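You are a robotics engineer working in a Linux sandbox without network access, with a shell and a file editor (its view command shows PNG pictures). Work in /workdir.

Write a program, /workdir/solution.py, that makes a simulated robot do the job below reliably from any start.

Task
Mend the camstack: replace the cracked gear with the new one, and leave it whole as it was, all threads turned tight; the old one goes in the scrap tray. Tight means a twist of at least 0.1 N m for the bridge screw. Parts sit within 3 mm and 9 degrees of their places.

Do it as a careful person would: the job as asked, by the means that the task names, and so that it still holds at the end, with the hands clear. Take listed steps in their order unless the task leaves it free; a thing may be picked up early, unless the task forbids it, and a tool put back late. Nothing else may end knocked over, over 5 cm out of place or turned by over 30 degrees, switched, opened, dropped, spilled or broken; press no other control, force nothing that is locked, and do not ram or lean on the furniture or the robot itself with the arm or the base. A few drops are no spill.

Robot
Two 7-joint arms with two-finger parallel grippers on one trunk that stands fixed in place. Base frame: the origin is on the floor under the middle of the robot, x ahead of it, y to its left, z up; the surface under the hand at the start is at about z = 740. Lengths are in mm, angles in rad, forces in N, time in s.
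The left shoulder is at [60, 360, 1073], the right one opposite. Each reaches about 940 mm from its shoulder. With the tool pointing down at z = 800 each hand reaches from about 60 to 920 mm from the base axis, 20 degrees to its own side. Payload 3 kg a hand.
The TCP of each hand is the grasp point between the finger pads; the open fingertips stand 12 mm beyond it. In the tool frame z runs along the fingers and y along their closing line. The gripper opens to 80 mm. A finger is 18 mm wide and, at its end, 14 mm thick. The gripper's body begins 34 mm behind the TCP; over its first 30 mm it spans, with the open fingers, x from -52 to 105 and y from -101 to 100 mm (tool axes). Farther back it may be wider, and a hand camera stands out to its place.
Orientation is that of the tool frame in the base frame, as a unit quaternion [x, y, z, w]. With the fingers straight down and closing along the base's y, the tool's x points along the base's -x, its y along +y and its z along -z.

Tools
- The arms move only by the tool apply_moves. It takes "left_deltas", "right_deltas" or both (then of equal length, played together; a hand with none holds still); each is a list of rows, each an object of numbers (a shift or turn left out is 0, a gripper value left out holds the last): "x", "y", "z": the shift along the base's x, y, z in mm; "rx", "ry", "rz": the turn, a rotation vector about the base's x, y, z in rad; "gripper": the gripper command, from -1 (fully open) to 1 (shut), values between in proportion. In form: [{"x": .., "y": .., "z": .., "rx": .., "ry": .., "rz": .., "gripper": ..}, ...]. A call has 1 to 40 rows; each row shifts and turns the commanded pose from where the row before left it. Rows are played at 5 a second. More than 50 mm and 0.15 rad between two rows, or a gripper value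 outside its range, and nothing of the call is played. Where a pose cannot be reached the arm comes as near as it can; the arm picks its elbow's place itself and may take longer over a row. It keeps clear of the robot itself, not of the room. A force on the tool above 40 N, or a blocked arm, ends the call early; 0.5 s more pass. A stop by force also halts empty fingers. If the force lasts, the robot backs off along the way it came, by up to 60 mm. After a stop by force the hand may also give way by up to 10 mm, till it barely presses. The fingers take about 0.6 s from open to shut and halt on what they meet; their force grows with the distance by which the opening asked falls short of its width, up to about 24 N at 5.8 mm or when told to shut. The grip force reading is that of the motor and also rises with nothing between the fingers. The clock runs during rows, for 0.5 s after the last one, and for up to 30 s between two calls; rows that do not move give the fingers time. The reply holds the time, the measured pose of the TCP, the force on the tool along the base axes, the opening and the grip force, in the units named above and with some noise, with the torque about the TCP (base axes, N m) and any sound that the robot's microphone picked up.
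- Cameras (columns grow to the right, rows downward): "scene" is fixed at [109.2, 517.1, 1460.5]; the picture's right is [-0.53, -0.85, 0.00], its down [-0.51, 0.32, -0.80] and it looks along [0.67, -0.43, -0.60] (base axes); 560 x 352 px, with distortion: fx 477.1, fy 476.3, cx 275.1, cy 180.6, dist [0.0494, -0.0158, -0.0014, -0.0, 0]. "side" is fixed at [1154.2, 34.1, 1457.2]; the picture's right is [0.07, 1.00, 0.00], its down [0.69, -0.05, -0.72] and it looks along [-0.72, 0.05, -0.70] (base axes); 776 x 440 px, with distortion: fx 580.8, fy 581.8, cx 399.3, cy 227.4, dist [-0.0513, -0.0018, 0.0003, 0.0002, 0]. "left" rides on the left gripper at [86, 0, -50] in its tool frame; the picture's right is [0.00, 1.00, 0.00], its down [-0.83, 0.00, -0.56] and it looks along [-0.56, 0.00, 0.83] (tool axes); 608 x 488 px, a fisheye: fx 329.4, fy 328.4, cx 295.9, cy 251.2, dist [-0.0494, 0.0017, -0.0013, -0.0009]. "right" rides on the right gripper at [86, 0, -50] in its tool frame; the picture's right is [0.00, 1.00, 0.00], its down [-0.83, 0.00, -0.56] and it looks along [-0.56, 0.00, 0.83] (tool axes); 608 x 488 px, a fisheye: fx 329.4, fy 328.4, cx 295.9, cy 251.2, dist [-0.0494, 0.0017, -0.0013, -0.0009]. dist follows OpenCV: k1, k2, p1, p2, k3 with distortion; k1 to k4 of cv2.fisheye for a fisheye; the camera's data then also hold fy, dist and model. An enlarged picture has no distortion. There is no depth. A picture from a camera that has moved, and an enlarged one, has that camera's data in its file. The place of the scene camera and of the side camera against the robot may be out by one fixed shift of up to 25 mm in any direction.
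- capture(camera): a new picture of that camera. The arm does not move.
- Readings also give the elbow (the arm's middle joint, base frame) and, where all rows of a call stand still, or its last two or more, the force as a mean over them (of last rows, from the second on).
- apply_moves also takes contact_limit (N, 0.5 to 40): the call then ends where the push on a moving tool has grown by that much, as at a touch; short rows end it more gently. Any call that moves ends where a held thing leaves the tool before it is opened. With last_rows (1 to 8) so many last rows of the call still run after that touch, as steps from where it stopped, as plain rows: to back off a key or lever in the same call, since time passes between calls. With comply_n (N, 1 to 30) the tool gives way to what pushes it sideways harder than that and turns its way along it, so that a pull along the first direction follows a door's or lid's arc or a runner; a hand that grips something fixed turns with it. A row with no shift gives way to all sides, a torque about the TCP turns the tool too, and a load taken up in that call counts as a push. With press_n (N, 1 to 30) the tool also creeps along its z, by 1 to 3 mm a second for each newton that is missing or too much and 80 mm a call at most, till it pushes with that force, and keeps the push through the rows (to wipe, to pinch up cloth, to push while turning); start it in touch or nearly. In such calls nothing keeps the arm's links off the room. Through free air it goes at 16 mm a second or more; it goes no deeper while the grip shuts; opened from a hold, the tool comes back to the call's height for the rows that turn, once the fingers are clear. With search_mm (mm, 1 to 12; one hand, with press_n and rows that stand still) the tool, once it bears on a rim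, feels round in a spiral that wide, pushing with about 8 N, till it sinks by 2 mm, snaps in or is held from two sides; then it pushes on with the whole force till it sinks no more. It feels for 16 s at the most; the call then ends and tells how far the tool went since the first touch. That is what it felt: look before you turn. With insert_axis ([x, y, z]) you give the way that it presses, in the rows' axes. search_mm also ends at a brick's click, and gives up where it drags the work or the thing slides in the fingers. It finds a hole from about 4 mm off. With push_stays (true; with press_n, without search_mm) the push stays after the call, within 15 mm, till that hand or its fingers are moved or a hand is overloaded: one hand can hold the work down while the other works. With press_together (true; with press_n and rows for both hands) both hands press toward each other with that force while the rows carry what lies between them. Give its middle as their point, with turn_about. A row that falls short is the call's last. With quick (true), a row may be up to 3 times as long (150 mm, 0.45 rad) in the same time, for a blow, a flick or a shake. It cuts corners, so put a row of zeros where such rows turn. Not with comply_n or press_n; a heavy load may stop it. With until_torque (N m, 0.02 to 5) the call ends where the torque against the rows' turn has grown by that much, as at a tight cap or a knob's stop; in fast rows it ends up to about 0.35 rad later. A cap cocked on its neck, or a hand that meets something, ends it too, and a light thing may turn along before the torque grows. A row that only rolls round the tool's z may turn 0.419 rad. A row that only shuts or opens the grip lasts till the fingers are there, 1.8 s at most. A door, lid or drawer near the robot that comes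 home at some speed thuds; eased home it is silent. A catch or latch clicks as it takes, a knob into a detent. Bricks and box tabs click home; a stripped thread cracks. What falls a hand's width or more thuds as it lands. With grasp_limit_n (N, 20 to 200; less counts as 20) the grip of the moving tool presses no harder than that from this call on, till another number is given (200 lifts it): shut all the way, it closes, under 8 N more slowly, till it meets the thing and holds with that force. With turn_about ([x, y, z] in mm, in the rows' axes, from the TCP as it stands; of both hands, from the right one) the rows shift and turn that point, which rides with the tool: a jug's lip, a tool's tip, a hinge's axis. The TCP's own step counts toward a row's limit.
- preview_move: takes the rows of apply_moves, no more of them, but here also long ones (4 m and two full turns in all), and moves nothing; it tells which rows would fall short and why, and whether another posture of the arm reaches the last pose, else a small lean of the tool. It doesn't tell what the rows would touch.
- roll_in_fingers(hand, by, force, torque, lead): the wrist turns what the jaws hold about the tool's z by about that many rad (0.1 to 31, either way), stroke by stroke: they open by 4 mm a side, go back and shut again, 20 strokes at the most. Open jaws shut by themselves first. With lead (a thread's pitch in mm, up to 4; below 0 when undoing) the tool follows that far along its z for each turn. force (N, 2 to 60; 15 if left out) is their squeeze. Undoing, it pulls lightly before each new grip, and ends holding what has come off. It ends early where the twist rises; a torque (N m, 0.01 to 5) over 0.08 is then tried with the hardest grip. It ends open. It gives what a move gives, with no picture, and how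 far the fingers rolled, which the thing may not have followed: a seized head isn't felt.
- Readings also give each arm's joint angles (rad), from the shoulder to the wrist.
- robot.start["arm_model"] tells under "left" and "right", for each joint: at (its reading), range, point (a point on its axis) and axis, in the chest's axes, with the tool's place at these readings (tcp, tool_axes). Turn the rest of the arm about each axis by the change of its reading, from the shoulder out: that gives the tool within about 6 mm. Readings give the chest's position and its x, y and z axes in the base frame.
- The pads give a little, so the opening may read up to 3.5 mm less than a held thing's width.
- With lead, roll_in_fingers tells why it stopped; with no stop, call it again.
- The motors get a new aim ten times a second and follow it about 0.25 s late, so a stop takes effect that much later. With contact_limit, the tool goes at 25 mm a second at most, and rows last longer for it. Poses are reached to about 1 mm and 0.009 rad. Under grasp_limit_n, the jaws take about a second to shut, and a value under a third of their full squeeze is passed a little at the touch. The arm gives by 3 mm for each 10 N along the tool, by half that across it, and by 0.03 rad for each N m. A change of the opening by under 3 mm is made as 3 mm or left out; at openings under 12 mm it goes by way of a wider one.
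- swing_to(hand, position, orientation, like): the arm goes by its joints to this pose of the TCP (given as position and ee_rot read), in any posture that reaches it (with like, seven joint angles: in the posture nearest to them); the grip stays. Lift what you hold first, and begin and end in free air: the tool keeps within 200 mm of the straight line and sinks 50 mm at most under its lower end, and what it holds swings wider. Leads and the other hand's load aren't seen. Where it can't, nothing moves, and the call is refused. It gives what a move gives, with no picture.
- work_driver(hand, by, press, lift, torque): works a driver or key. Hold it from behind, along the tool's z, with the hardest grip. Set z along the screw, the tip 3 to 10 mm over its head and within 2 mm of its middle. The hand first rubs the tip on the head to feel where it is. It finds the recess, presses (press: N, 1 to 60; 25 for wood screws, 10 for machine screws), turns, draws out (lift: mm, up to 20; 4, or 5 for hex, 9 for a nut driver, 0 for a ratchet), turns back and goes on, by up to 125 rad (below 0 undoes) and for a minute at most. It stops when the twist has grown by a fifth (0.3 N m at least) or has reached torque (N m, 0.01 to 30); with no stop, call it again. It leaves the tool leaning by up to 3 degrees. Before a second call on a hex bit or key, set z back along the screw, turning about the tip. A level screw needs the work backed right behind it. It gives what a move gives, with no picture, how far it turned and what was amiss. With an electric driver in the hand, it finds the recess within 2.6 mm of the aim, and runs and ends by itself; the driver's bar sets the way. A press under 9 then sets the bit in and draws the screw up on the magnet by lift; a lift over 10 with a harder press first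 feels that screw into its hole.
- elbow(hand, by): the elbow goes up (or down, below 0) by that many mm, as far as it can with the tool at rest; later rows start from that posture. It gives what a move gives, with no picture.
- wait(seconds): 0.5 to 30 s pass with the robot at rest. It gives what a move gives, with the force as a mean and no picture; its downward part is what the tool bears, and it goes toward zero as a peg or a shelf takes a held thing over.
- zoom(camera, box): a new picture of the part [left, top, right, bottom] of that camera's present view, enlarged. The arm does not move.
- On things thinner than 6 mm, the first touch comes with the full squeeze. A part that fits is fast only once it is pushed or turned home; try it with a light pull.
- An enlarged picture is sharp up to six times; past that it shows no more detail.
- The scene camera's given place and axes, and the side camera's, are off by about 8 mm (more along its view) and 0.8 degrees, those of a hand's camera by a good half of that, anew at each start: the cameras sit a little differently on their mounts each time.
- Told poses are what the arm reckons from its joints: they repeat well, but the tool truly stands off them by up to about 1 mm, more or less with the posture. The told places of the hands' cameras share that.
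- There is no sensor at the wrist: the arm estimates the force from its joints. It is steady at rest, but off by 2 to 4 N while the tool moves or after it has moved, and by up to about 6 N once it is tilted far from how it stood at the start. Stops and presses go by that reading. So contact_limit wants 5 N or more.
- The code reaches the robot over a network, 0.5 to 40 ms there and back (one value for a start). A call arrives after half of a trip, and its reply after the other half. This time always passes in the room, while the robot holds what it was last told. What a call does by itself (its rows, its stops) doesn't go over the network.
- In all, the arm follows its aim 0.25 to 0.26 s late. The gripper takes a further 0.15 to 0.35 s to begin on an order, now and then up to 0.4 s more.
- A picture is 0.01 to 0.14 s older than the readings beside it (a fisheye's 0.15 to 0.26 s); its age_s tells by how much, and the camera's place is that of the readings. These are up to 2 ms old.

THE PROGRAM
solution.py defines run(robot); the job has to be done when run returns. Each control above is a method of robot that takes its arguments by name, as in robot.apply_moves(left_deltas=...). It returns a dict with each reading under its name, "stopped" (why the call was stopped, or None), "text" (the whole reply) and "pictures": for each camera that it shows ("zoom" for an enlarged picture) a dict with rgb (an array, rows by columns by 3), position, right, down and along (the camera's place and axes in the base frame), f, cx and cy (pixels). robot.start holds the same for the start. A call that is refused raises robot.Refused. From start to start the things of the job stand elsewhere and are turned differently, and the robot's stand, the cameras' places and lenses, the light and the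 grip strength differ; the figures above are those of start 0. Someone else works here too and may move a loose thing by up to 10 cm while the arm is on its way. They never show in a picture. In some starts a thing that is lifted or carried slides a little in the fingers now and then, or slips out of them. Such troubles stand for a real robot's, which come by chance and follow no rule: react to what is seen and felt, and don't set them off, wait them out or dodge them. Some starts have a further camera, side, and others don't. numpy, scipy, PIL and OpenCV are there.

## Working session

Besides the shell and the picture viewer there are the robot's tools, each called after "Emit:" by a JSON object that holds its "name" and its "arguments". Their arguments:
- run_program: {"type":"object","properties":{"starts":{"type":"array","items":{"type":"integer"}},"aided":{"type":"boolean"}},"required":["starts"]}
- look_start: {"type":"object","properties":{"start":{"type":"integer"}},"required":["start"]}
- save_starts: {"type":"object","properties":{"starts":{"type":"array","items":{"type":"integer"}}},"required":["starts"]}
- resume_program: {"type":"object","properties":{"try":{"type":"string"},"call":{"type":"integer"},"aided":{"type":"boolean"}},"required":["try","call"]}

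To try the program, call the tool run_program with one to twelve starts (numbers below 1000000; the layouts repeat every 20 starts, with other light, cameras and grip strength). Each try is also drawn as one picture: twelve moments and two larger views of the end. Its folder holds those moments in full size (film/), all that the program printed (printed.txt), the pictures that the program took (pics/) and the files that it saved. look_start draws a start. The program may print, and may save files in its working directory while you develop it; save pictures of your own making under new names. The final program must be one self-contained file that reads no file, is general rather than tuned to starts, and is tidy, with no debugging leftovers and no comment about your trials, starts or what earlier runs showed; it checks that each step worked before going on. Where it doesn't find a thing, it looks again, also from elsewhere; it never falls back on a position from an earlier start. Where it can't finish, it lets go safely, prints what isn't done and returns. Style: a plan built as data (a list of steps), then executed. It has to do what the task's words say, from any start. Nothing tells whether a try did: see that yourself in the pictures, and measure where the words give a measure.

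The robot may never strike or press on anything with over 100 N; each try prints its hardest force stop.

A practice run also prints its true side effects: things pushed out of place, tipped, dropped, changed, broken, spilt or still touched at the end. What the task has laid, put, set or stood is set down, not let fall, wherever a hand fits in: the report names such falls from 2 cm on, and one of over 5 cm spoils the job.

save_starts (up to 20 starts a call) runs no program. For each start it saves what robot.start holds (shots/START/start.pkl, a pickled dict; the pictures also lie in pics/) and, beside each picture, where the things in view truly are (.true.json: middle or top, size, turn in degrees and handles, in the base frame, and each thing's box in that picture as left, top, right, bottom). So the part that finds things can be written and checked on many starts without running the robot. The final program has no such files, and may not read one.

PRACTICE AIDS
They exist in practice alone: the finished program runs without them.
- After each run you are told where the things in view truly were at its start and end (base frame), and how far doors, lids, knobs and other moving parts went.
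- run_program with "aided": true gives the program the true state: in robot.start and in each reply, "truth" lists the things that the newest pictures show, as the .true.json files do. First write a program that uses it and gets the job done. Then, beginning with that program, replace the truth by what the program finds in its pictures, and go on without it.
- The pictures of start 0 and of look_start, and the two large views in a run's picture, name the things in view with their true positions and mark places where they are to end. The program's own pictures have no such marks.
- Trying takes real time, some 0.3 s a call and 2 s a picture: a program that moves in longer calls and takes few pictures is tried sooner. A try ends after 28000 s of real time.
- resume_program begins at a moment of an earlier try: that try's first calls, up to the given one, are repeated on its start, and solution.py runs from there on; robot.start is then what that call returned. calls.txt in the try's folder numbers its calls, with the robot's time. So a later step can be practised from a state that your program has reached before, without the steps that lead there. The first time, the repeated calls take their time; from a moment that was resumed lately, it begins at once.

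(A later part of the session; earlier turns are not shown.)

```bash
cd /workdir && wc -l src/* && cat src/a_head* src/b_shapes*
```

```text
  104 src/a_head.py
  316 src/b_shapes.py
  252 src/c_view.py
  234 src/d_hand.py
  481 src/e_worker.py
  470 src/f_job.py
 1857 total
"""Mend the camstack: swap its cracked gear for the new one and screw it together again.

The left hand does the assembly and turns the screws. The right hand fetches the
screwdriver and moves whatever lies beyond the left hand's reach. Things are found by
matching their edges in the pictures of the hand cameras, which are first calibrated on the
finger pads and the camstack. Lengths are in mm, angles in rad, and a pose is a 4 x 4 matrix.
"""
from collections import Counter
from dataclasses import dataclass, field, replace
from functools import cached_property
from itertools import product
from math import acos, atan2, ceil, cos, hypot, pi, radians, sin

import cv2
import numpy as np
from scipy.optimize import least_squares
from scipy.spatial.transform import Rotation


class Failed(Exception):
    """A step could not be done."""


class Lost(Failed):
    """A thing could not be found, so there is no use in trying the step again."""


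def best(pairs):
    """Of pairs (rating, choice), the choice that is rated highest; None if none has a rating."""
    return max((pair for pair in pairs if pair[0] is not None), key=lambda pair: pair[0], default=(0, None))[1]


# ---------------------------------------------------------------- geometry

UP = np.array([0.0, 0.0, 1.0])
FINGERS_DOWN = np.diag([-1.0, 1.0, -1.0, 1.0])


def pose(position=(0, 0, 0), turn=(0, 0, 0)):
    """The pose with this position and rotation vector."""
    result = np.eye(4)
    result[:3, :3] = Rotation.from_rotvec(turn).as_matrix()
    result[:3, 3] = position
    return result


def flat_pose(position, yaw=0.0):
    return pose(position, (0, 0, yaw))


def tool_pose(position, yaw, lean=(0, 0)):
    """Fingers down, turned by yaw, then leaning along the level vector lean by its length."""
    return pose(position, (lean[1], -lean[0], 0)) @ flat_pose((0, 0, 0), yaw) @ FINGERS_DOWN


def yaw_and_lean(tool):
    """The inverse of tool_pose."""
    along = tool[:3, 2]
    level = hypot(along[0], along[1])
    lean = along[:2] * atan2(level, -along[2]) / max(level, 1e-9)
    return yaw_of(pose(turn=(-lean[1], lean[0], 0)) @ tool @ FINGERS_DOWN), lean


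def yaw_of(frame):
    return atan2(frame[1, 0], frame[0, 0])


def inverse(frame):
    return np.linalg.inv(frame)


def carry(frame, points):
    """Points given in a frame, in the axes that the frame is given in."""
    return np.asarray(points, float) @ frame[:3, :3].T + frame[:3, 3]


def shifted(frame, by):
    return pose(by) @ frame


def at_height(frame, z):
    return shifted(frame, UP * (z - frame[2, 3]))


def turn_between(first, second):
    return Rotation.from_matrix(second[:3, :3] @ first[:3, :3].T).as_rotvec()


def heading(angle):
    return np.array([cos(angle), sin(angle)])


def wrap(angle, period=2 * pi):
    return (angle + period / 2) % period - period / 2


def norm(vectors):
    return np.linalg.norm(vectors, axis=-1)


def unit(vectors):
    return vectors / np.maximum(norm(vectors), 1e-9)[..., None]


# ---------------------------------------------------------------- what the things look like

# Colours as logarithms against the mat's: (red - green, blue - green), and a range of brightness.
COLOURS = {
    "mat": ((-0.01, 0.0), (-0.6, 0.3)),
    "white": ((-0.02, 0.09), (-0.25, 0.6)),
    "steel": ((-0.06, 0.12), (-0.9, 0.3)),
    "black": ((0.0, 0.07), (-2.5, -0.75)),
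    "teal": ((-0.22, 0.19), (-1.4, -0.4)),
    "red": ((0.6, 0.09), (-1.6, 0.0)),
    "orange": ((0.28, -0.25), (-1.2, 0.2)),
    "yellow": ((0.1, -0.55), (-1.0, 0.2)),
    "green": ((-0.35, -0.15), (-1.4, 0.0)),
    "blue": ((-0.22, 0.58), (-1.4, 0.0)),
    "wood": ((0.33, -0.1), (-1.4, -0.4)),
}
ALWAYS, NEAR_SIDE, FAR_SIDE = 0, 1, -1


@dataclass(eq=False)
class Shape:
    """A thing in its own frame.

    Each row of edges holds a point, the edge's direction, and the side from which it is seen (or
    zeros). Each row of profile holds x, radius and direction of a body that is round about the x
    axis. patches are points of known colour and solids are boxes (low corner, high corner).
    """
    name: str
    edges: np.ndarray
    patches: dict
    solids: list
    grain: float                # the smallest detail that can be trusted
    period: float = 2 * pi      # it looks the same when turned by this
    yaw_step: float = 0.17      # its colours tell its yaw to about this
    clarity: float = 1.0        # how clearly its outline shows, against other things'
    profile: np.ndarray = None
    spindle: np.ndarray = field(default_factory=pose)   # the frame of the profile
    lying: np.ndarray = field(default_factory=pose)   # its pose on the table
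    mounted: object = None      # the shape that shows of it on the shaft
    below: np.ndarray = None    # the edges that show from underneath
    blank: object = None        # a plain round shape that fits it at every yaw
    tumbles: list = ()          # the turns about its middle with which it may come to rest after a fall
    tip: tuple = (0, 0, 0)      # the point of it that is aimed when it is held from behind,
    tip_shape: object = None    # and what then shows there, about that point in the tool's axes

    @cached_property
    def corners(self):
        return np.array([(x, y, z) for low, high in self.solids
                         for x in (low[0], high[0]) for y in (low[1], high[1]) for z in (low[2], high[2])], float)

    @cached_property
    def middle(self):
        return (self.corners.min(axis=0) + self.corners.max(axis=0)) / 2

    @cached_property
    def cell(self):
        """The step in which its place is tried after a fall."""
        return min(2.5, np.ptp(self.corners) / 16)

    @cached_property
    def footprint(self):
        return np.vstack([self.corners, self.edges[:, :3]])

    @cached_property
    def flip(self):
        """The pose in its own frame in which it lies upside down."""
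        return pose(2 * self.middle, (pi, 0, 0))

    def yaws(self, sweep):
        """The yaws within sweep at which its colours have to be tried."""
        count = int(sweep / self.yaw_step)
        return np.arange(-count, count + 1) * self.yaw_step

    def seen_from(self, eye):
        """The points and directions of the edges that show to an eye in the thing's frame."""
        edges = self.edges if self.below is None or eye[2] > self.middle[2] else self.below
        if self.profile is not None:
            edges = np.vstack([edges, rotated(contour(self.profile, carry(inverse(self.spindle), eye)), self.spindle)])
        points, along, facing = np.split(edges, 3, axis=1)
        seen = ((facing * (eye - points)).sum(axis=1) >= 0) & in_sight(points, eye, self.solids)
        return points[seen], along[seen]


def in_sight(points, eye, solids):
    """For each point, whether none of the boxes hides it from the eye."""
    seen = np.ones(len(points), bool)
    for low, high in solids:
        ends = np.array([np.add(low, 1.0) - points, np.subtract(high, 1.0) - points]) / (eye - points + 1e-9)
        enters, leaves = ends.min(axis=0).max(axis=1), ends.max(axis=0).min(axis=1)
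        seen &= (enters > leaves) | (enters < 0)
    return seen


def contour(profile, eye):
    """Edge rows for the outline that a round body shows to an eye."""
    x, radius, dx, dr = np.split(profile, 4, axis=1)
    axis, toward = np.array([1.0, 0, 0]), unit(eye * (0, 1, 1))
    cosine = (radius + dr / dx * (eye[0] - x)) / (eye @ toward)
    sine = np.sqrt(np.maximum(1 - cosine ** 2, 0))
    rows = []
    for side in (1, -1):
        outward = cosine * toward + side * sine * np.cross(axis, toward)
        points = x * axis + radius * outward
        along = unit(np.cross(dx * outward - dr * axis, eye - points))
        rows.append(np.c_[points, along, 0 * points][sine[:, 0] > 0])
    return np.vstack(rows)


def spread(corners, spacing):
    """Evenly spaced points along an open polyline, with its direction at each."""
    corners = np.array(corners, float)
    sides = np.diff(corners, axis=0)
    run = np.r_[0, np.cumsum(norm(sides))]
    count = max(1, round(run[-1] / spacing))
    stations = (np.arange(count) + 0.5) * run[-1] / count
    side = np.searchsorted(run, stations) - 1
    return corners[side] + unit(sides[side]) * (stations - run[side])[:, None], unit(sides[side])


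def line(corners, spacing, seen=ALWAYS):
    """Edge rows of a polyline that runs anticlockwise round the thing."""
    points, along = spread(corners, spacing)
    return np.c_[points, along, seen * np.cross(along, UP)]


def both_sides(corners, spacing):
    """Edge rows of a polyline and of its mirror image in y."""
    return np.vstack([line(np.multiply(corners, (1, side, 1)), spacing) for side in (1, -1)])


def turned(corners, spacing):
    """Profile rows of a polyline of (x, radius)."""
    points = spread(corners, spacing)[0]
    return np.c_[points, unit(np.gradient(points, axis=0))]


def band(x, radius, spacing, seen=NEAR_SIDE):
    """Edge rows of a border that runs round the x axis."""
    rows = line(ring(radius, x), spacing, seen)
    return np.roll(rows.reshape(-1, 3, 3), 1, axis=2).reshape(-1, 9)


def rectangle(x, y, z):
    """A closed polyline round the ranges x and y; a single number stands for plus and minus."""
    (x0, x1), (y0, y1) = [v if isinstance(v, tuple) else (-v, v) for v in (x, y)]
    return [(x0, y0, z), (x1, y0, z), (x1, y1, z), (x0, y1, z), (x0, y0, z)]


def ring(radius, z, count=48, half=pi):
    """A polyline round the z axis, from -half to half; radius is a number or a function of the angle."""
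    angles = np.linspace(-half, half, count + 1)
    radii = radius(angles) if callable(radius) else radius
    return np.c_[radii * np.cos(angles), radii * np.sin(angles), np.full(count + 1, z)]


def box(x, y, z):
    return tuple(zip(*[v if isinstance(v, tuple) else (-v, v) for v in (x, y, z)]))


def lobes(count, top, foot, inner, outer, phase=0.0):
    """The radius of a toothed disc; top and foot are a tooth's half widths in degrees."""
    return lambda angles: np.interp(np.degrees(abs(wrap(angles - radians(phase), 2 * pi / count))),
                                    (top, foot), (outer, inner))


def rotated(rows, frame):
    """Edge rows carried into another frame."""
    return (rows.reshape(-1, 3) @ frame[:3, :3].T).reshape(-1, 9) + np.r_[frame[:3, 3], np.zeros(6)]


def turns(xs, ys, zs):
    """Every turn about y, then x, then z by one each of these angles (degrees)."""
    return [pose(turn=Rotation.from_euler("yxz", angles, degrees=True).as_rotvec()) for angles in product(ys, xs, zs)]


def rim(radius, z, seen=ALWAYS):
    return line(ring(radius, z, 720), 0.9, seen)


def disc(name, colour, height, upper, lower):
    """A cam or gear with its chamfered square hole; upper and lower are edge rows with that face up."""
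    hole = [line(rectangle(6.25, 6.25, height), 0.6), line(rectangle(5.3, 5.3, height - 1), 0.6, FAR_SIDE)]
    patches = {colour: np.vstack([ring(19, height, 10)[1:], ring(10.5, height, 4)[1:]]), "mat": ring(42, 0, 12)[1:]}
    solids = [box(x, y, (0, height)) for x, y in ((26, 11), (20, 20), (11, 26))]
    shape = Shape(name, np.vstack(upper + hole), patches, solids, 0.3, pi / 2, pi / 2)
    radius = norm(upper[0][:, :2]).mean()
    plain = np.vstack([line(ring(radius, height - 1), 2.5), line(ring(radius, 1), 4, NEAR_SIDE)])
    tilts = [pose(turn=(*acos(upright) * heading(2.4 * number), 0))
             for number, upright in enumerate(np.linspace(1, 0, 100))]
    return replace(shape, mounted=replace(shape, edges=upper[0]), below=rotated(np.vstack(lower + hole), shape.flip),
                   blank=replace(shape, edges=plain, below=rotated(plain, shape.flip), grain=1.0), tumbles=tilts)


def cam(name, colour, radius):
    """A cam has a round hub on its lower face."""
    lower = [rim(radius, CAM_HEIGHT - HUB_HEIGHT), rim(radius, 0, NEAR_SIDE), line(ring(14, CAM_HEIGHT), 0.6)]
    return disc(name, colour, CAM_HEIGHT, [rim(radius, CAM_HEIGHT), rim(radius, HUB_HEIGHT, NEAR_SIDE)], lower)


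def gear(name, colour):
    """A gear's teeth slant, so they stand differently to the hole on its two faces."""
    points, along = spread([(26, 0, GEAR_HEIGHT), (26, -2.3, 0)], 3)
    crest = np.c_[points, along, unit(points * (1, 0, 0))]
    faces = [[rim(lobes(32, 1.4, 4.2, 23.2, 26, phase), GEAR_HEIGHT),
              *[rotated(crest, flat_pose((0, 0, 0), radians(phase + side + 11.25 * tooth)))
                for tooth in range(32) for side in (-1.4, 1.4)]] for phase in (4.2, 0.8)]
    return disc(name, colour, GEAR_HEIGHT, *faces)


CAM_HEIGHT, GEAR_HEIGHT, HUB_HEIGHT = 11.0, 14.0, 3.0
CAMS = [cam("blue cam", "blue", lambda a: 23.2 + 1.8 * np.cos(8 * a)),
        cam("green cam", "green", lobes(4, 6.5, 17.5, 21.4, 25)),
        cam("yellow cam", "yellow", lambda a: 21.4 + 3.6 * abs(np.cos(2 * a))),
        cam("red cam", "red", lobes(12, 4.9, 10.1, 21.4, 25))]
GEARS = NEW_GEAR, OLD_GEAR = gear("new gear", "white"), gear("cracked gear", "orange")

# In the camstack's frame x points away from its label, y along the bridge, z up from the table.
GEAR_SEAT, BRIDGE_SEAT, BRIDGE_HEIGHT, HEAD_HEIGHT = 24.0, 83.0, 8.0, 4.0
BRIDGE_TOP = BRIDGE_SEAT + BRIDGE_HEIGHT
SCREW_YS = (52.0, -52.0)


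def bridge_edges(z):
    return np.vstack([line(rectangle(11, 64, z + BRIDGE_HEIGHT), 2), line(rectangle(11, 64, z), 3, NEAR_SIDE),
                      line(ring(4, z + BRIDGE_HEIGHT), 1)])


FRAME = Shape("camstack's frame", np.empty((0, 9)), {},
              [box(50, 85, (0, 7.5)), box(13, 106, (0, 6)), box(33, 70, (0, 20)), box(11, 11, (0, GEAR_SEAT)),
               box(5, 5, (0, BRIDGE_TOP)), *[box(10, (y - 10, y + 10), (0, BRIDGE_SEAT)) for y in SCREW_YS]], 0)
CAMSTACK = Shape("camstack",
                 np.vstack([line(rectangle(50, 85, 6.6), 4, FAR_SIDE), line(rectangle(50, 85, 1.5), 4, NEAR_SIDE),
                            line(rectangle((-47.7, -36.3), 45.1, 8.4), 2), bridge_edges(BRIDGE_SEAT)]),
                 {"teal": [(x, y, 6) for x in (-38, 0, 38) for y in (-77, 77)] + [(-38, y, 6) for y in (-58, 58)],
                  "mat": [(-58, y, 0) for y in (-70, -25, 25, 70)] + [(x, y, 0) for x in (-32, 32) for y in (-96, 96)],
                  "blue": [(x, 0, 82) for x in (-17, 17)]},
                 [*FRAME.solids, box(25, 25, (0, BRIDGE_SEAT)), box(11, 64, (0, BRIDGE_TOP))], 0.5)
BARE_BRIDGE = np.vstack([bridge_edges(0), *[line(ring(3.5, BRIDGE_HEIGHT) + (0, y, 0), 0.5) for y in SCREW_YS]])
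BRIDGE = Shape("bridge", BARE_BRIDGE,
               {"steel": [(x, y, 8) for x in (-6, 6) for y in (-59, -36, -15, 15, 36, 59)],
                "mat": [(x, y, 0) for x in (-23, 23) for y in (-50, 0, 50)] + [(0, -76, 0), (0, 76, 0)]},
               [box(11, 64, (0, BRIDGE_HEIGHT))], 0.4, pi, below=rotated(BARE_BRIDGE, pose(UP * 8, (pi, 0, 0))),
               tumbles=turns(range(-40, 41, 8), range(-80, 81, 20), range(-12, 13, 3)))
BRIDGE.mounted = replace(BRIDGE, edges=bridge_edges(0))

# The ends of the wide open fingers with their pads, in the tool frame.
PADS = Shape("finger pads", np.vstack([both_sides(edge, 0.4) for edge in (
    [(9, 41, 9.3), (9, 53, 9.3)], [(9, 49.1, 8.5), (9, 49.1, -5)], [(9, 53.9, 8.5), (9, 53.9, -5)],
    [(9, 56, -7), (9, 65.6, -21)], [(8, 48, -5.7), (-8, 48, -5.7)], [(-9, 41, -5.8), (-9, 47.5, -5.8)])]),
             {}, [box(9, y, (-5, 9)) for y in ((-54, -41), (41, 54))], 0.3)


def wing_face(yaw, side):
    """Edge rows of one face of one of the four wings of a cross bit, whose tip is the origin."""
    rows = np.vstack([line([(2.9, 0, -10), (2.9, 0, -4.2), (2.5, 0, -3)], 1.2),
                      line([(2.5, 0, -3), (0.75, 0.75 * side, -2.5)], 0.13)])
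    rows[:, 6:] = (0.2, side, 0)
    return rotated(rows, flat_pose((0, 0, 0), yaw))


# The screwdriver points along its x axis, and lies on its handle with the tip down.
DRIVER_END = 102.0
HANDLE = [(-102, 2), (-101, 7.5), (-98, 12), (-93, 15), (-86, 16), (-48, 16), (-38, 15.3), (-23, 12.5), (-16, 12),
          (-7, 12.8), (-2, 11.8), (0.6, 9), (1.5, 4)]
BIT = Shape("bit", np.vstack([*[wing_face(yaw, side) for yaw in np.arange(4) * pi / 2 for side in (1, -1)],
                              line(ring(2.9, -16), 0.35, NEAR_SIDE)]),
            {}, [box(3.6, 1.25, (-17, -2.5)), box(1.25, 3.6, (-17, -2.5))], 0.2, pi / 2,
            profile=turned([(-30, 2.9), (-16, 2.9)], 2), spindle=pose(turn=(0, -pi / 2, 0)))
DRIVER = Shape("screwdriver", np.vstack([band(-23.3, 12.5, 2), band(88, 2.8, 1.5)]),
               {"black": [(x, y, 8) for x in (-75, -55, -35) for y in (-5, 5)],
                "red": [(x, y, 6) for x in (-96, -15, -5) for y in (-5, 5)],
                "mat": [(x, y, -15) for x in (-75, -10, 30) for y in (-32, 32)]},
               [box((-102, 1.5), 17, 16), box((1.5, 102), 3, 3)], 1.0, yaw_step=0.12,
               profile=np.vstack([turned(HANDLE, 1.8), turned([(10, 2.8), (88, 2.8)], 8),
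                                  turned([(88, 2.8), (97.5, 2.8), (100, 2), (102, 0.3)], 1.5)]),
               tumbles=turns([0], range(-24, 29, 4), range(-12, 13, 2)),
               lying=pose((0, 0, 13.5), (0, 0.07, 0)), tip=(DRIVER_END, 0, 0), tip_shape=BIT)

# A screw stands on its tip, and of a standing one only the head shows.
SCREW_LENGTH, PITCH = 17.0, 1.0
HELD_SCREW = Shape("held screw", np.vstack([line(ring(4.5, -17), 0.5), line(ring(5.5, -12.9, half=0.9), 0.6),
                                            both_sides([(0, 3, -9), (0, 3, -0.7)], 0.5),
                                            line(ring(3, -0.7), 0.3, NEAR_SIDE)]),
                   {}, [box(4.6, 4.6, (-17, -13)), box(2, 2, (-13, 0))], 0.2)
SCREWS = [Shape(name, np.vstack([line(ring(4.5, 17), 0.4), line(ring(5.5, 12.9), 0.6, NEAR_SIDE)]),
                {}, [box(4.6, 4.6, (0, SCREW_LENGTH))], 0.2, clarity=0.55, tip_shape=HELD_SCREW)
          for name in ("left screw", "right screw")]
# A fallen screw points along its x axis, like the screwdriver.
FALLEN_SCREW = Shape("fallen screw",
                     np.vstack([band(-8.5, 4.3, 0.7, ALWAYS), band(-4.5, 5.35, 0.7), band(8.3, 2.2, 0.7)]),
                     {}, [box((-8.5, -4.5), 4.6, 4.6), box((-4.5, 8.5), 2.5, 2.5)], 0.5, clarity=0.65,
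                     profile=np.vstack([turned([(-8.5, 4.3), (-7.4, 5.35), (-4.5, 5.35)], 0.4),
                                        turned([(-4, 2.7), (7.3, 2.7)], 0.5)]),
                     tumbles=turns([0], [12], range(0, 360, 10)) + turns([0], [-88], [0]),
                     lying=pose((0, 0, 4.5), (0, 0.21, 0)))

TRAY_FLOOR, TRAY_RIM = 4.0, 28.0
TRAY = Shape("scrap tray", np.vstack([line(rectangle(55, 50, TRAY_RIM - 1), 4, FAR_SIDE),
                                      line(rectangle(52, 47, TRAY_RIM - 1), 4, NEAR_SIDE)]),
             {"red": spread(rectangle(47, 42, TRAY_RIM), 22)[0], "mat": spread(rectangle(72, 67, 10), 35)[0]},
             [box(55, 50, (0, 2))] + [box(55, y, (0, TRAY_RIM)) for y in ((-50, -47), (47, 50))]
             + [box(x, 50, (0, TRAY_RIM)) for x in ((-55, -52), (52, 55))], 1.2, pi, pi)
BLOCK_HEIGHT, BLOCK_HOLE = 11.0, 20.0
BLOCK = Shape("screw block", np.vstack([line(rectangle(40, 20, BLOCK_HEIGHT), 2), line(rectangle(40, 20, 0), 2, NEAR_SIDE),
                                        *[line(ring(3.5, BLOCK_HEIGHT) + (x, 0, 0), 1.5) for x in (-BLOCK_HOLE, BLOCK_HOLE)]]),
              {"wood": spread(rectangle(33, 13, 11), 20)[0], "mat": spread(rectangle(53, 33, 5), 30)[0]},
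              [box(40, 20, (0, BLOCK_HEIGHT))], 0.5, pi)

# The leaflet stands on its lower edge and leans back along its x axis.
LEAFLET = Shape("leaflet", line([(100, 210, 198), (0, 210, 0), (0, -210, 0), (100, -210, 198)], 8),
                {"white": [(6, y, 12) for y in range(-195, 196, 39)]
                          + [(z / 2, y, z) for y in (-202, 202) for z in (30, 60, 90)],
                 "mat": [(-9, y, 0) for y in range(-195, 196, 39)] + [(x, y, 0) for x in (5, 30) for y in (-222, 222)]},
                [box((z / 2 - 5, 193), 212, (z, z + 22)) for z in range(0, 264, 22)], 2.0, yaw_step=0.07)
```

```bash
cd /workdir && cat src/c_view*
```

```text
# ---------------------------------------------------------------- pictures

def told_pose(picture):
    """The pose that a picture's data give for its camera."""
    axes = np.column_stack([picture[name] for name in ("right", "down", "along")])
    return pose(picture["position"], Rotation.from_matrix(axes).as_rotvec())


@dataclass
class View:
    """A hand camera's picture, with the tool's pose and opening and the camera's pose in the tool frame."""
    picture: dict
    tool: np.ndarray
    opening: float
    mount: np.ndarray

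    @property
    def rgb(self):
        return self.picture["rgb"]

    @cached_property
    def camera(self):
        return self.tool @ self.mount

    @property
    def eye(self):
        return self.camera[:3, 3]

    def past_fingers(self, points):
        """For each point in the base frame, whether it shows beside the fingers."""
        solids = [box(10, tuple(sorted(side * (self.opening / 2 + np.array(y)))), z) for side in (1, -1)
                  for y, z in (((-1, 15), (-7, 10.5)), ((7, 22), (-16, -5)), ((12, 27), (-34, -14)))]
        return in_sight(carry(inverse(self.tool), points), self.mount[:3, 3], solids)

    def project(self, points):
        """The pixels (column, row) of points in the base frame."""
        local = (np.asarray(points, float) - self.eye) @ self.camera[:3, :3]
        lens = self.picture
        if lens.get("model") == "fisheye":
            radius = np.maximum(norm(local[..., :2]), 1e-9)
            angle = np.minimum(np.arctan2(radius, local[..., 2]), 1.4)
            scale = angle * np.polyval([*lens["dist"][::-1], 1], angle ** 2) / radius
        else:
            scale = 1 / np.maximum(local[..., 2], 1e-3)
        focal = np.array([lens["f"], lens.get("fy", lens["f"])])
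        return local[..., :2] * scale[..., None] * focal + [lens["cx"], lens["cy"]]


def logarithm(rgb):
    return np.log(rgb.astype(np.float32) + 8)


def blurred(image, sigma):
    return cv2.GaussianBlur(image, (0, 0), sigma)


def sample(image, pixels, outside=0.0):
    """The image's values at an array of pixels with two leading axes."""
    return cv2.remap(image, pixels.astype(np.float32), None, cv2.INTER_LINEAR, borderValue=(outside,) * 4)


def grid(xs, ys, z):
    return np.stack(np.broadcast_arrays(np.asarray(xs)[:, None], np.asarray(ys)[None, :], z), axis=-1)


def likeness(view, mat, colour):
    """For each pixel, from 0 to 1, how well it has the named colour; mat is the mat's own."""
    tint, (darkest, brightest) = COLOURS[colour]
    image = blurred(logarithm(view.rgb), 1.0) - mat
    chroma, light = image[..., ::2] - image[..., 1:2], image.mean(axis=2)
    tint = np.array(tint, np.float32)
    strength = np.clip(chroma @ tint / (tint @ tint), 0.8, 1.8)
    miss = norm(chroma - strength[..., None] * tint) / (0.045 + 0.15 * norm(tint))
    return np.exp(-miss ** 2 - ((light - np.clip(light, darkest, brightest)) / 0.15) ** 2).astype(np.float32)


def colour_score(view, maps, shape, yaw, places):
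    """How well the shape's patches agree with the picture at each place of a grid."""
    score = 1.0
    for colour, points in shape.patches.items():
        points = carry(flat_pose((0, 0, 0), yaw) @ shape.lying, points)
        score = score * np.mean([sample(maps[colour], view.project(places + point)) for point in points], axis=0)
    return score ** (1 / len(shape.patches))


def candidates(view, maps, shape, places, yaws, count):
    """The poses on a grid of places at which the colours fit best, with their scores."""
    scores = np.array([blurred(colour_score(view, maps, shape, yaw, places), 0.7) for yaw in yaws])
    found = []
    for _ in range(count):
        turn, i, j = np.unravel_index(scores.argmax(), scores.shape)
        found.append((float(scores[turn, i, j]), flat_pose(places[i, j], yaws[turn]) @ shape.lying))
        scores[:, norm(places - places[i, j]) < 40] = 0
    return found


def specks(view, places, free, count):
    """The free places of a fine grid at which something small is darker than all around it, with their scores."""
    step = norm(places[0, 1] - places[0, 0])
    light = blurred(sample(logarithm(view.rgb).mean(axis=2), view.project(places)), 2.5 / step)
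    steps = np.arange(-18, 18.1, step)
    around = cv2.erode(light + 9 * (1 - free), np.uint8(abs(norm(grid(steps, steps, 0)) - 16) < step))
    scores, found = 2 * (around - light) * (free > 0.99) * (around < 8), []
    for _ in range(count):
        place = places[np.unravel_index(scores.argmax(), scores.shape)]
        found.append((float(scores.max()), pose(place)))
        scores[norm(places - place) < 20] = 0
    return found


def edge_field(view, sigma):
    """Each pixel's edge direction as a doubled angle, of length near 1 on a clear edge."""
    image = blurred(logarithm(view.rgb), sigma)
    slope = (cv2.Sobel(image, -1, 1, 0) + 1j * cv2.Sobel(image, -1, 0, 1)) * sigma / 8
    edges = (slope ** 2).sum(axis=2) / ((abs(slope) ** 2).sum(axis=2) + 0.025 ** 2)
    return np.dstack([edges.real, edges.imag]).astype(np.float32)


def outline(view, shape, place):
    """The shape's visible edge points in its own frame, their pixels, and the edges' normals there."""
    points, along = shape.seen_from(carry(inverse(place), view.eye))
    if shape is not PADS:
        seen = view.past_fingers(carry(place, points))
        if seen.mean() > 0.3:
            points, along = points[seen], along[seen]
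    pixels = view.project(carry(place, points))
    normals = unit(view.project(carry(place, points + 0.1 * along)) - pixels) @ [[0, 1], [-1, 0]]
    return points, pixels, normals


def pixels_per_mm(view, place):
    return view.picture["f"] / norm(place[:3, 3] - view.eye)


def edge_score(edges, pixels, normals):
    doubled = np.c_[normals[:, 0] ** 2 - normals[:, 1] ** 2, 2 * normals[:, 0] * normals[:, 1]]
    return np.einsum("ijk,jk->i", sample(edges, pixels), doubled) / len(normals)


def support(view, shape, place):
    """From 0 to 1, how much of the shape's outline the picture shows at this pose."""
    _, pixels, normals = outline(view, shape, place)
    edges = edge_field(view, max(1.2, 0.7 * shape.grain * pixels_per_mm(view, place)))
    return float(edge_score(edges, pixels[None], normals)[0]) / shape.clarity


def search(view, shape, guess, reach, swing, axes=np.eye(3)[:2]):
    """The pose within reach (along two axes) and swing (about z) of guess whose edges fit best."""
    cell = max(2 * shape.grain, reach / 25)
    edges = edge_field(view, max(1.2, 0.6 * cell * pixels_per_mm(view, guess)))
    steps = np.arange(-ceil(reach / cell), ceil(reach / cell) + 1) * cell
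    shifts = grid(steps, steps, 0)[..., :2].reshape(-1, 2) @ axes
    count = ceil(swing * abs(shape.corners[:, :2]).max() / cell / 1.3)
    best = (-1.0, guess)
    for yaw in np.linspace(-swing, swing, 2 * count + 1):
        place = guess @ flat_pose((0, 0, 0), yaw)
        points, _, normals = outline(view, shape, place)
        scores = edge_score(edges, view.project(carry(place, points) + shifts[:, None]), normals)
        if scores.max() > best[0]:
            best = (scores.max(), shifted(place, shifts[scores.argmax()]))
    return best[1]


def nearest_edges(view, shape, place, reach):
    """For each edge point of the shape, the clearest edge within reach along its normal."""
    points, pixels, normals = outline(view, shape, place)
    scale = pixels_per_mm(view, place)
    image = blurred(logarithm(view.rgb), max(1.0, 0.15 * reach * scale))
    offsets = np.linspace(-1, 1, 41) * max(reach * scale, 3.0)
    across = pixels[:, None] + offsets[:, None] * normals[:, None]
    slope = norm(sample(image, across + normals[:, None], np.nan) - sample(image, across - normals[:, None], np.nan))
    slope = np.nan_to_num(slope)
    inner = slope[:, 1:-1]
    peaks = (inner > slope[:, :-2]) & (inner >= slope[:, 2:])
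    worth = peaks * np.sqrt(inner) * np.exp(-(offsets[1:-1] / offsets[-1]) ** 2)
    index, rows = worth.argmax(axis=1) + 1, np.arange(len(points))
    before, peak, after = (slope[rows, index + k] for k in (-1, 0, 1))
    fine = np.clip((after - before) / (4 * peak - 2 * before - 2 * after + 1e-9), -0.5, 0.5)
    targets = pixels + (offsets[index] + fine * (offsets[1] - offsets[0]))[:, None] * normals
    weights = (worth.max(axis=1) > 0) * peak / (peak + 0.06) / scale
    return points, targets, normals * weights[:, None]


def fit(sightings, limits, reach):
    """The numbers, each of about its limit at most, with which the shapes' edges fit the pictures'.

    sightings turns the numbers into a list of (view, shape, pose). reach is how far the edges may
    be off at first, in grains.
    """
    def misses(values):
        scaled = np.concatenate([((view.project(carry(place, points)) - targets) * normals).sum(axis=1) / shape.grain
                                 for (view, shape, place), (points, targets, normals)
                                 in zip(sightings(values * limits), matches)]) / (0.3 * width)
        return np.r_[np.sign(scaled) * np.sqrt(np.log1p(scaled ** 2)), values]

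    values = np.zeros(len(limits))
    for width in np.geomspace(reach, 1.5, 3 + round(reach / 3)):
        matches = [nearest_edges(view, shape, place, width * shape.grain)
                   for view, shape, place in sightings(values * limits)]
        values = least_squares(misses, values, method="lm", max_nfev=200).x
    return values * limits


FLAT = (20, 20, 0, 0, 0, 0.3)


def step_pose(steps):
    return pose(steps[:3], steps[3:6])


def refine(views, shape, guess, freedom, reach=4):
    """The pose whose edges fit best; freedom says how far each shift and turn of guess may be off."""
    steps = fit(lambda steps: [(view, shape, guess @ step_pose(steps)) for view in views], freedom, reach)
    return guess @ step_pose(steps)


def rough_poses(views, shape, guesses):
    """The guesses, which have one middle, each shifted to where it fits all pictures best; the best come first."""
    cell = shape.cell
    steps = np.arange(-8, 9) * cell
    shifts = np.array([shift for shift in product(steps, steps, steps[2:-2]) if norm(shift) <= 9 * cell])
    middle = carry(guesses[0], shape.middle)
    scores = np.zeros((len(guesses), len(shifts)))
    for view in views:
        edges = edge_field(view, 0.6 * cell * pixels_per_mm(view, guesses[0]))
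        offsets = np.float32(view.project(middle + shifts) - view.project(middle))
        for row, guess in zip(scores, guesses):
            pixels, normals = [np.float32(v[::ceil(len(v) / 100)]) for v in outline(view, shape, guess)[1:]]
            row += edge_score(edges, pixels + offsets[:, None], normals)
    return [shifted(guesses[i], shifts[scores[i].argmax()]) for i in np.argsort(-scores.max(axis=1))]


def tumbled_poses(views, shape, centre):
    """Poses that fit two pictures for a thing that lies anyhow, with its middle near centre."""
    freedom = (20, 20, 20, 0.3 * (shape.profile is None), 0.3, 0.3)
    guesses = [centre @ turn @ pose(-shape.middle) for turn in shape.tumbles]
    places = rough_poses(views, shape.blank or shape, guesses)[:4]
    if shape.blank:
        places = [refine(views, shape.blank, place, (*freedom[:5], 0)) for place in places]
        places = [refine([view], shape, search(view, shape, side, 3, pi / 4, view.camera[:3, :2].T), freedom, 5)
                  for place in places for side in (place, place @ shape.flip) for view in views]
    return [refine(views, shape, place, freedom, 7) for place in places]


def calibration(views, guess):
    """The camstack's pose and the camera's mount, from pictures that show the camstack and the finger pads."""
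    def sightings(steps):
        moved = [replace(view, mount=view.mount @ step_pose(steps[6:])) for view in views]
        return [(view, CAMSTACK, guess @ step_pose(steps)) for view in moved] + [(view, PADS, view.tool) for view in moved]

    view, _, place = sightings(fit(sightings, (*FLAT, 3, 3, 3, 0.01, 0.01, 0.01), 8))[0]
    return place, view.mount
```

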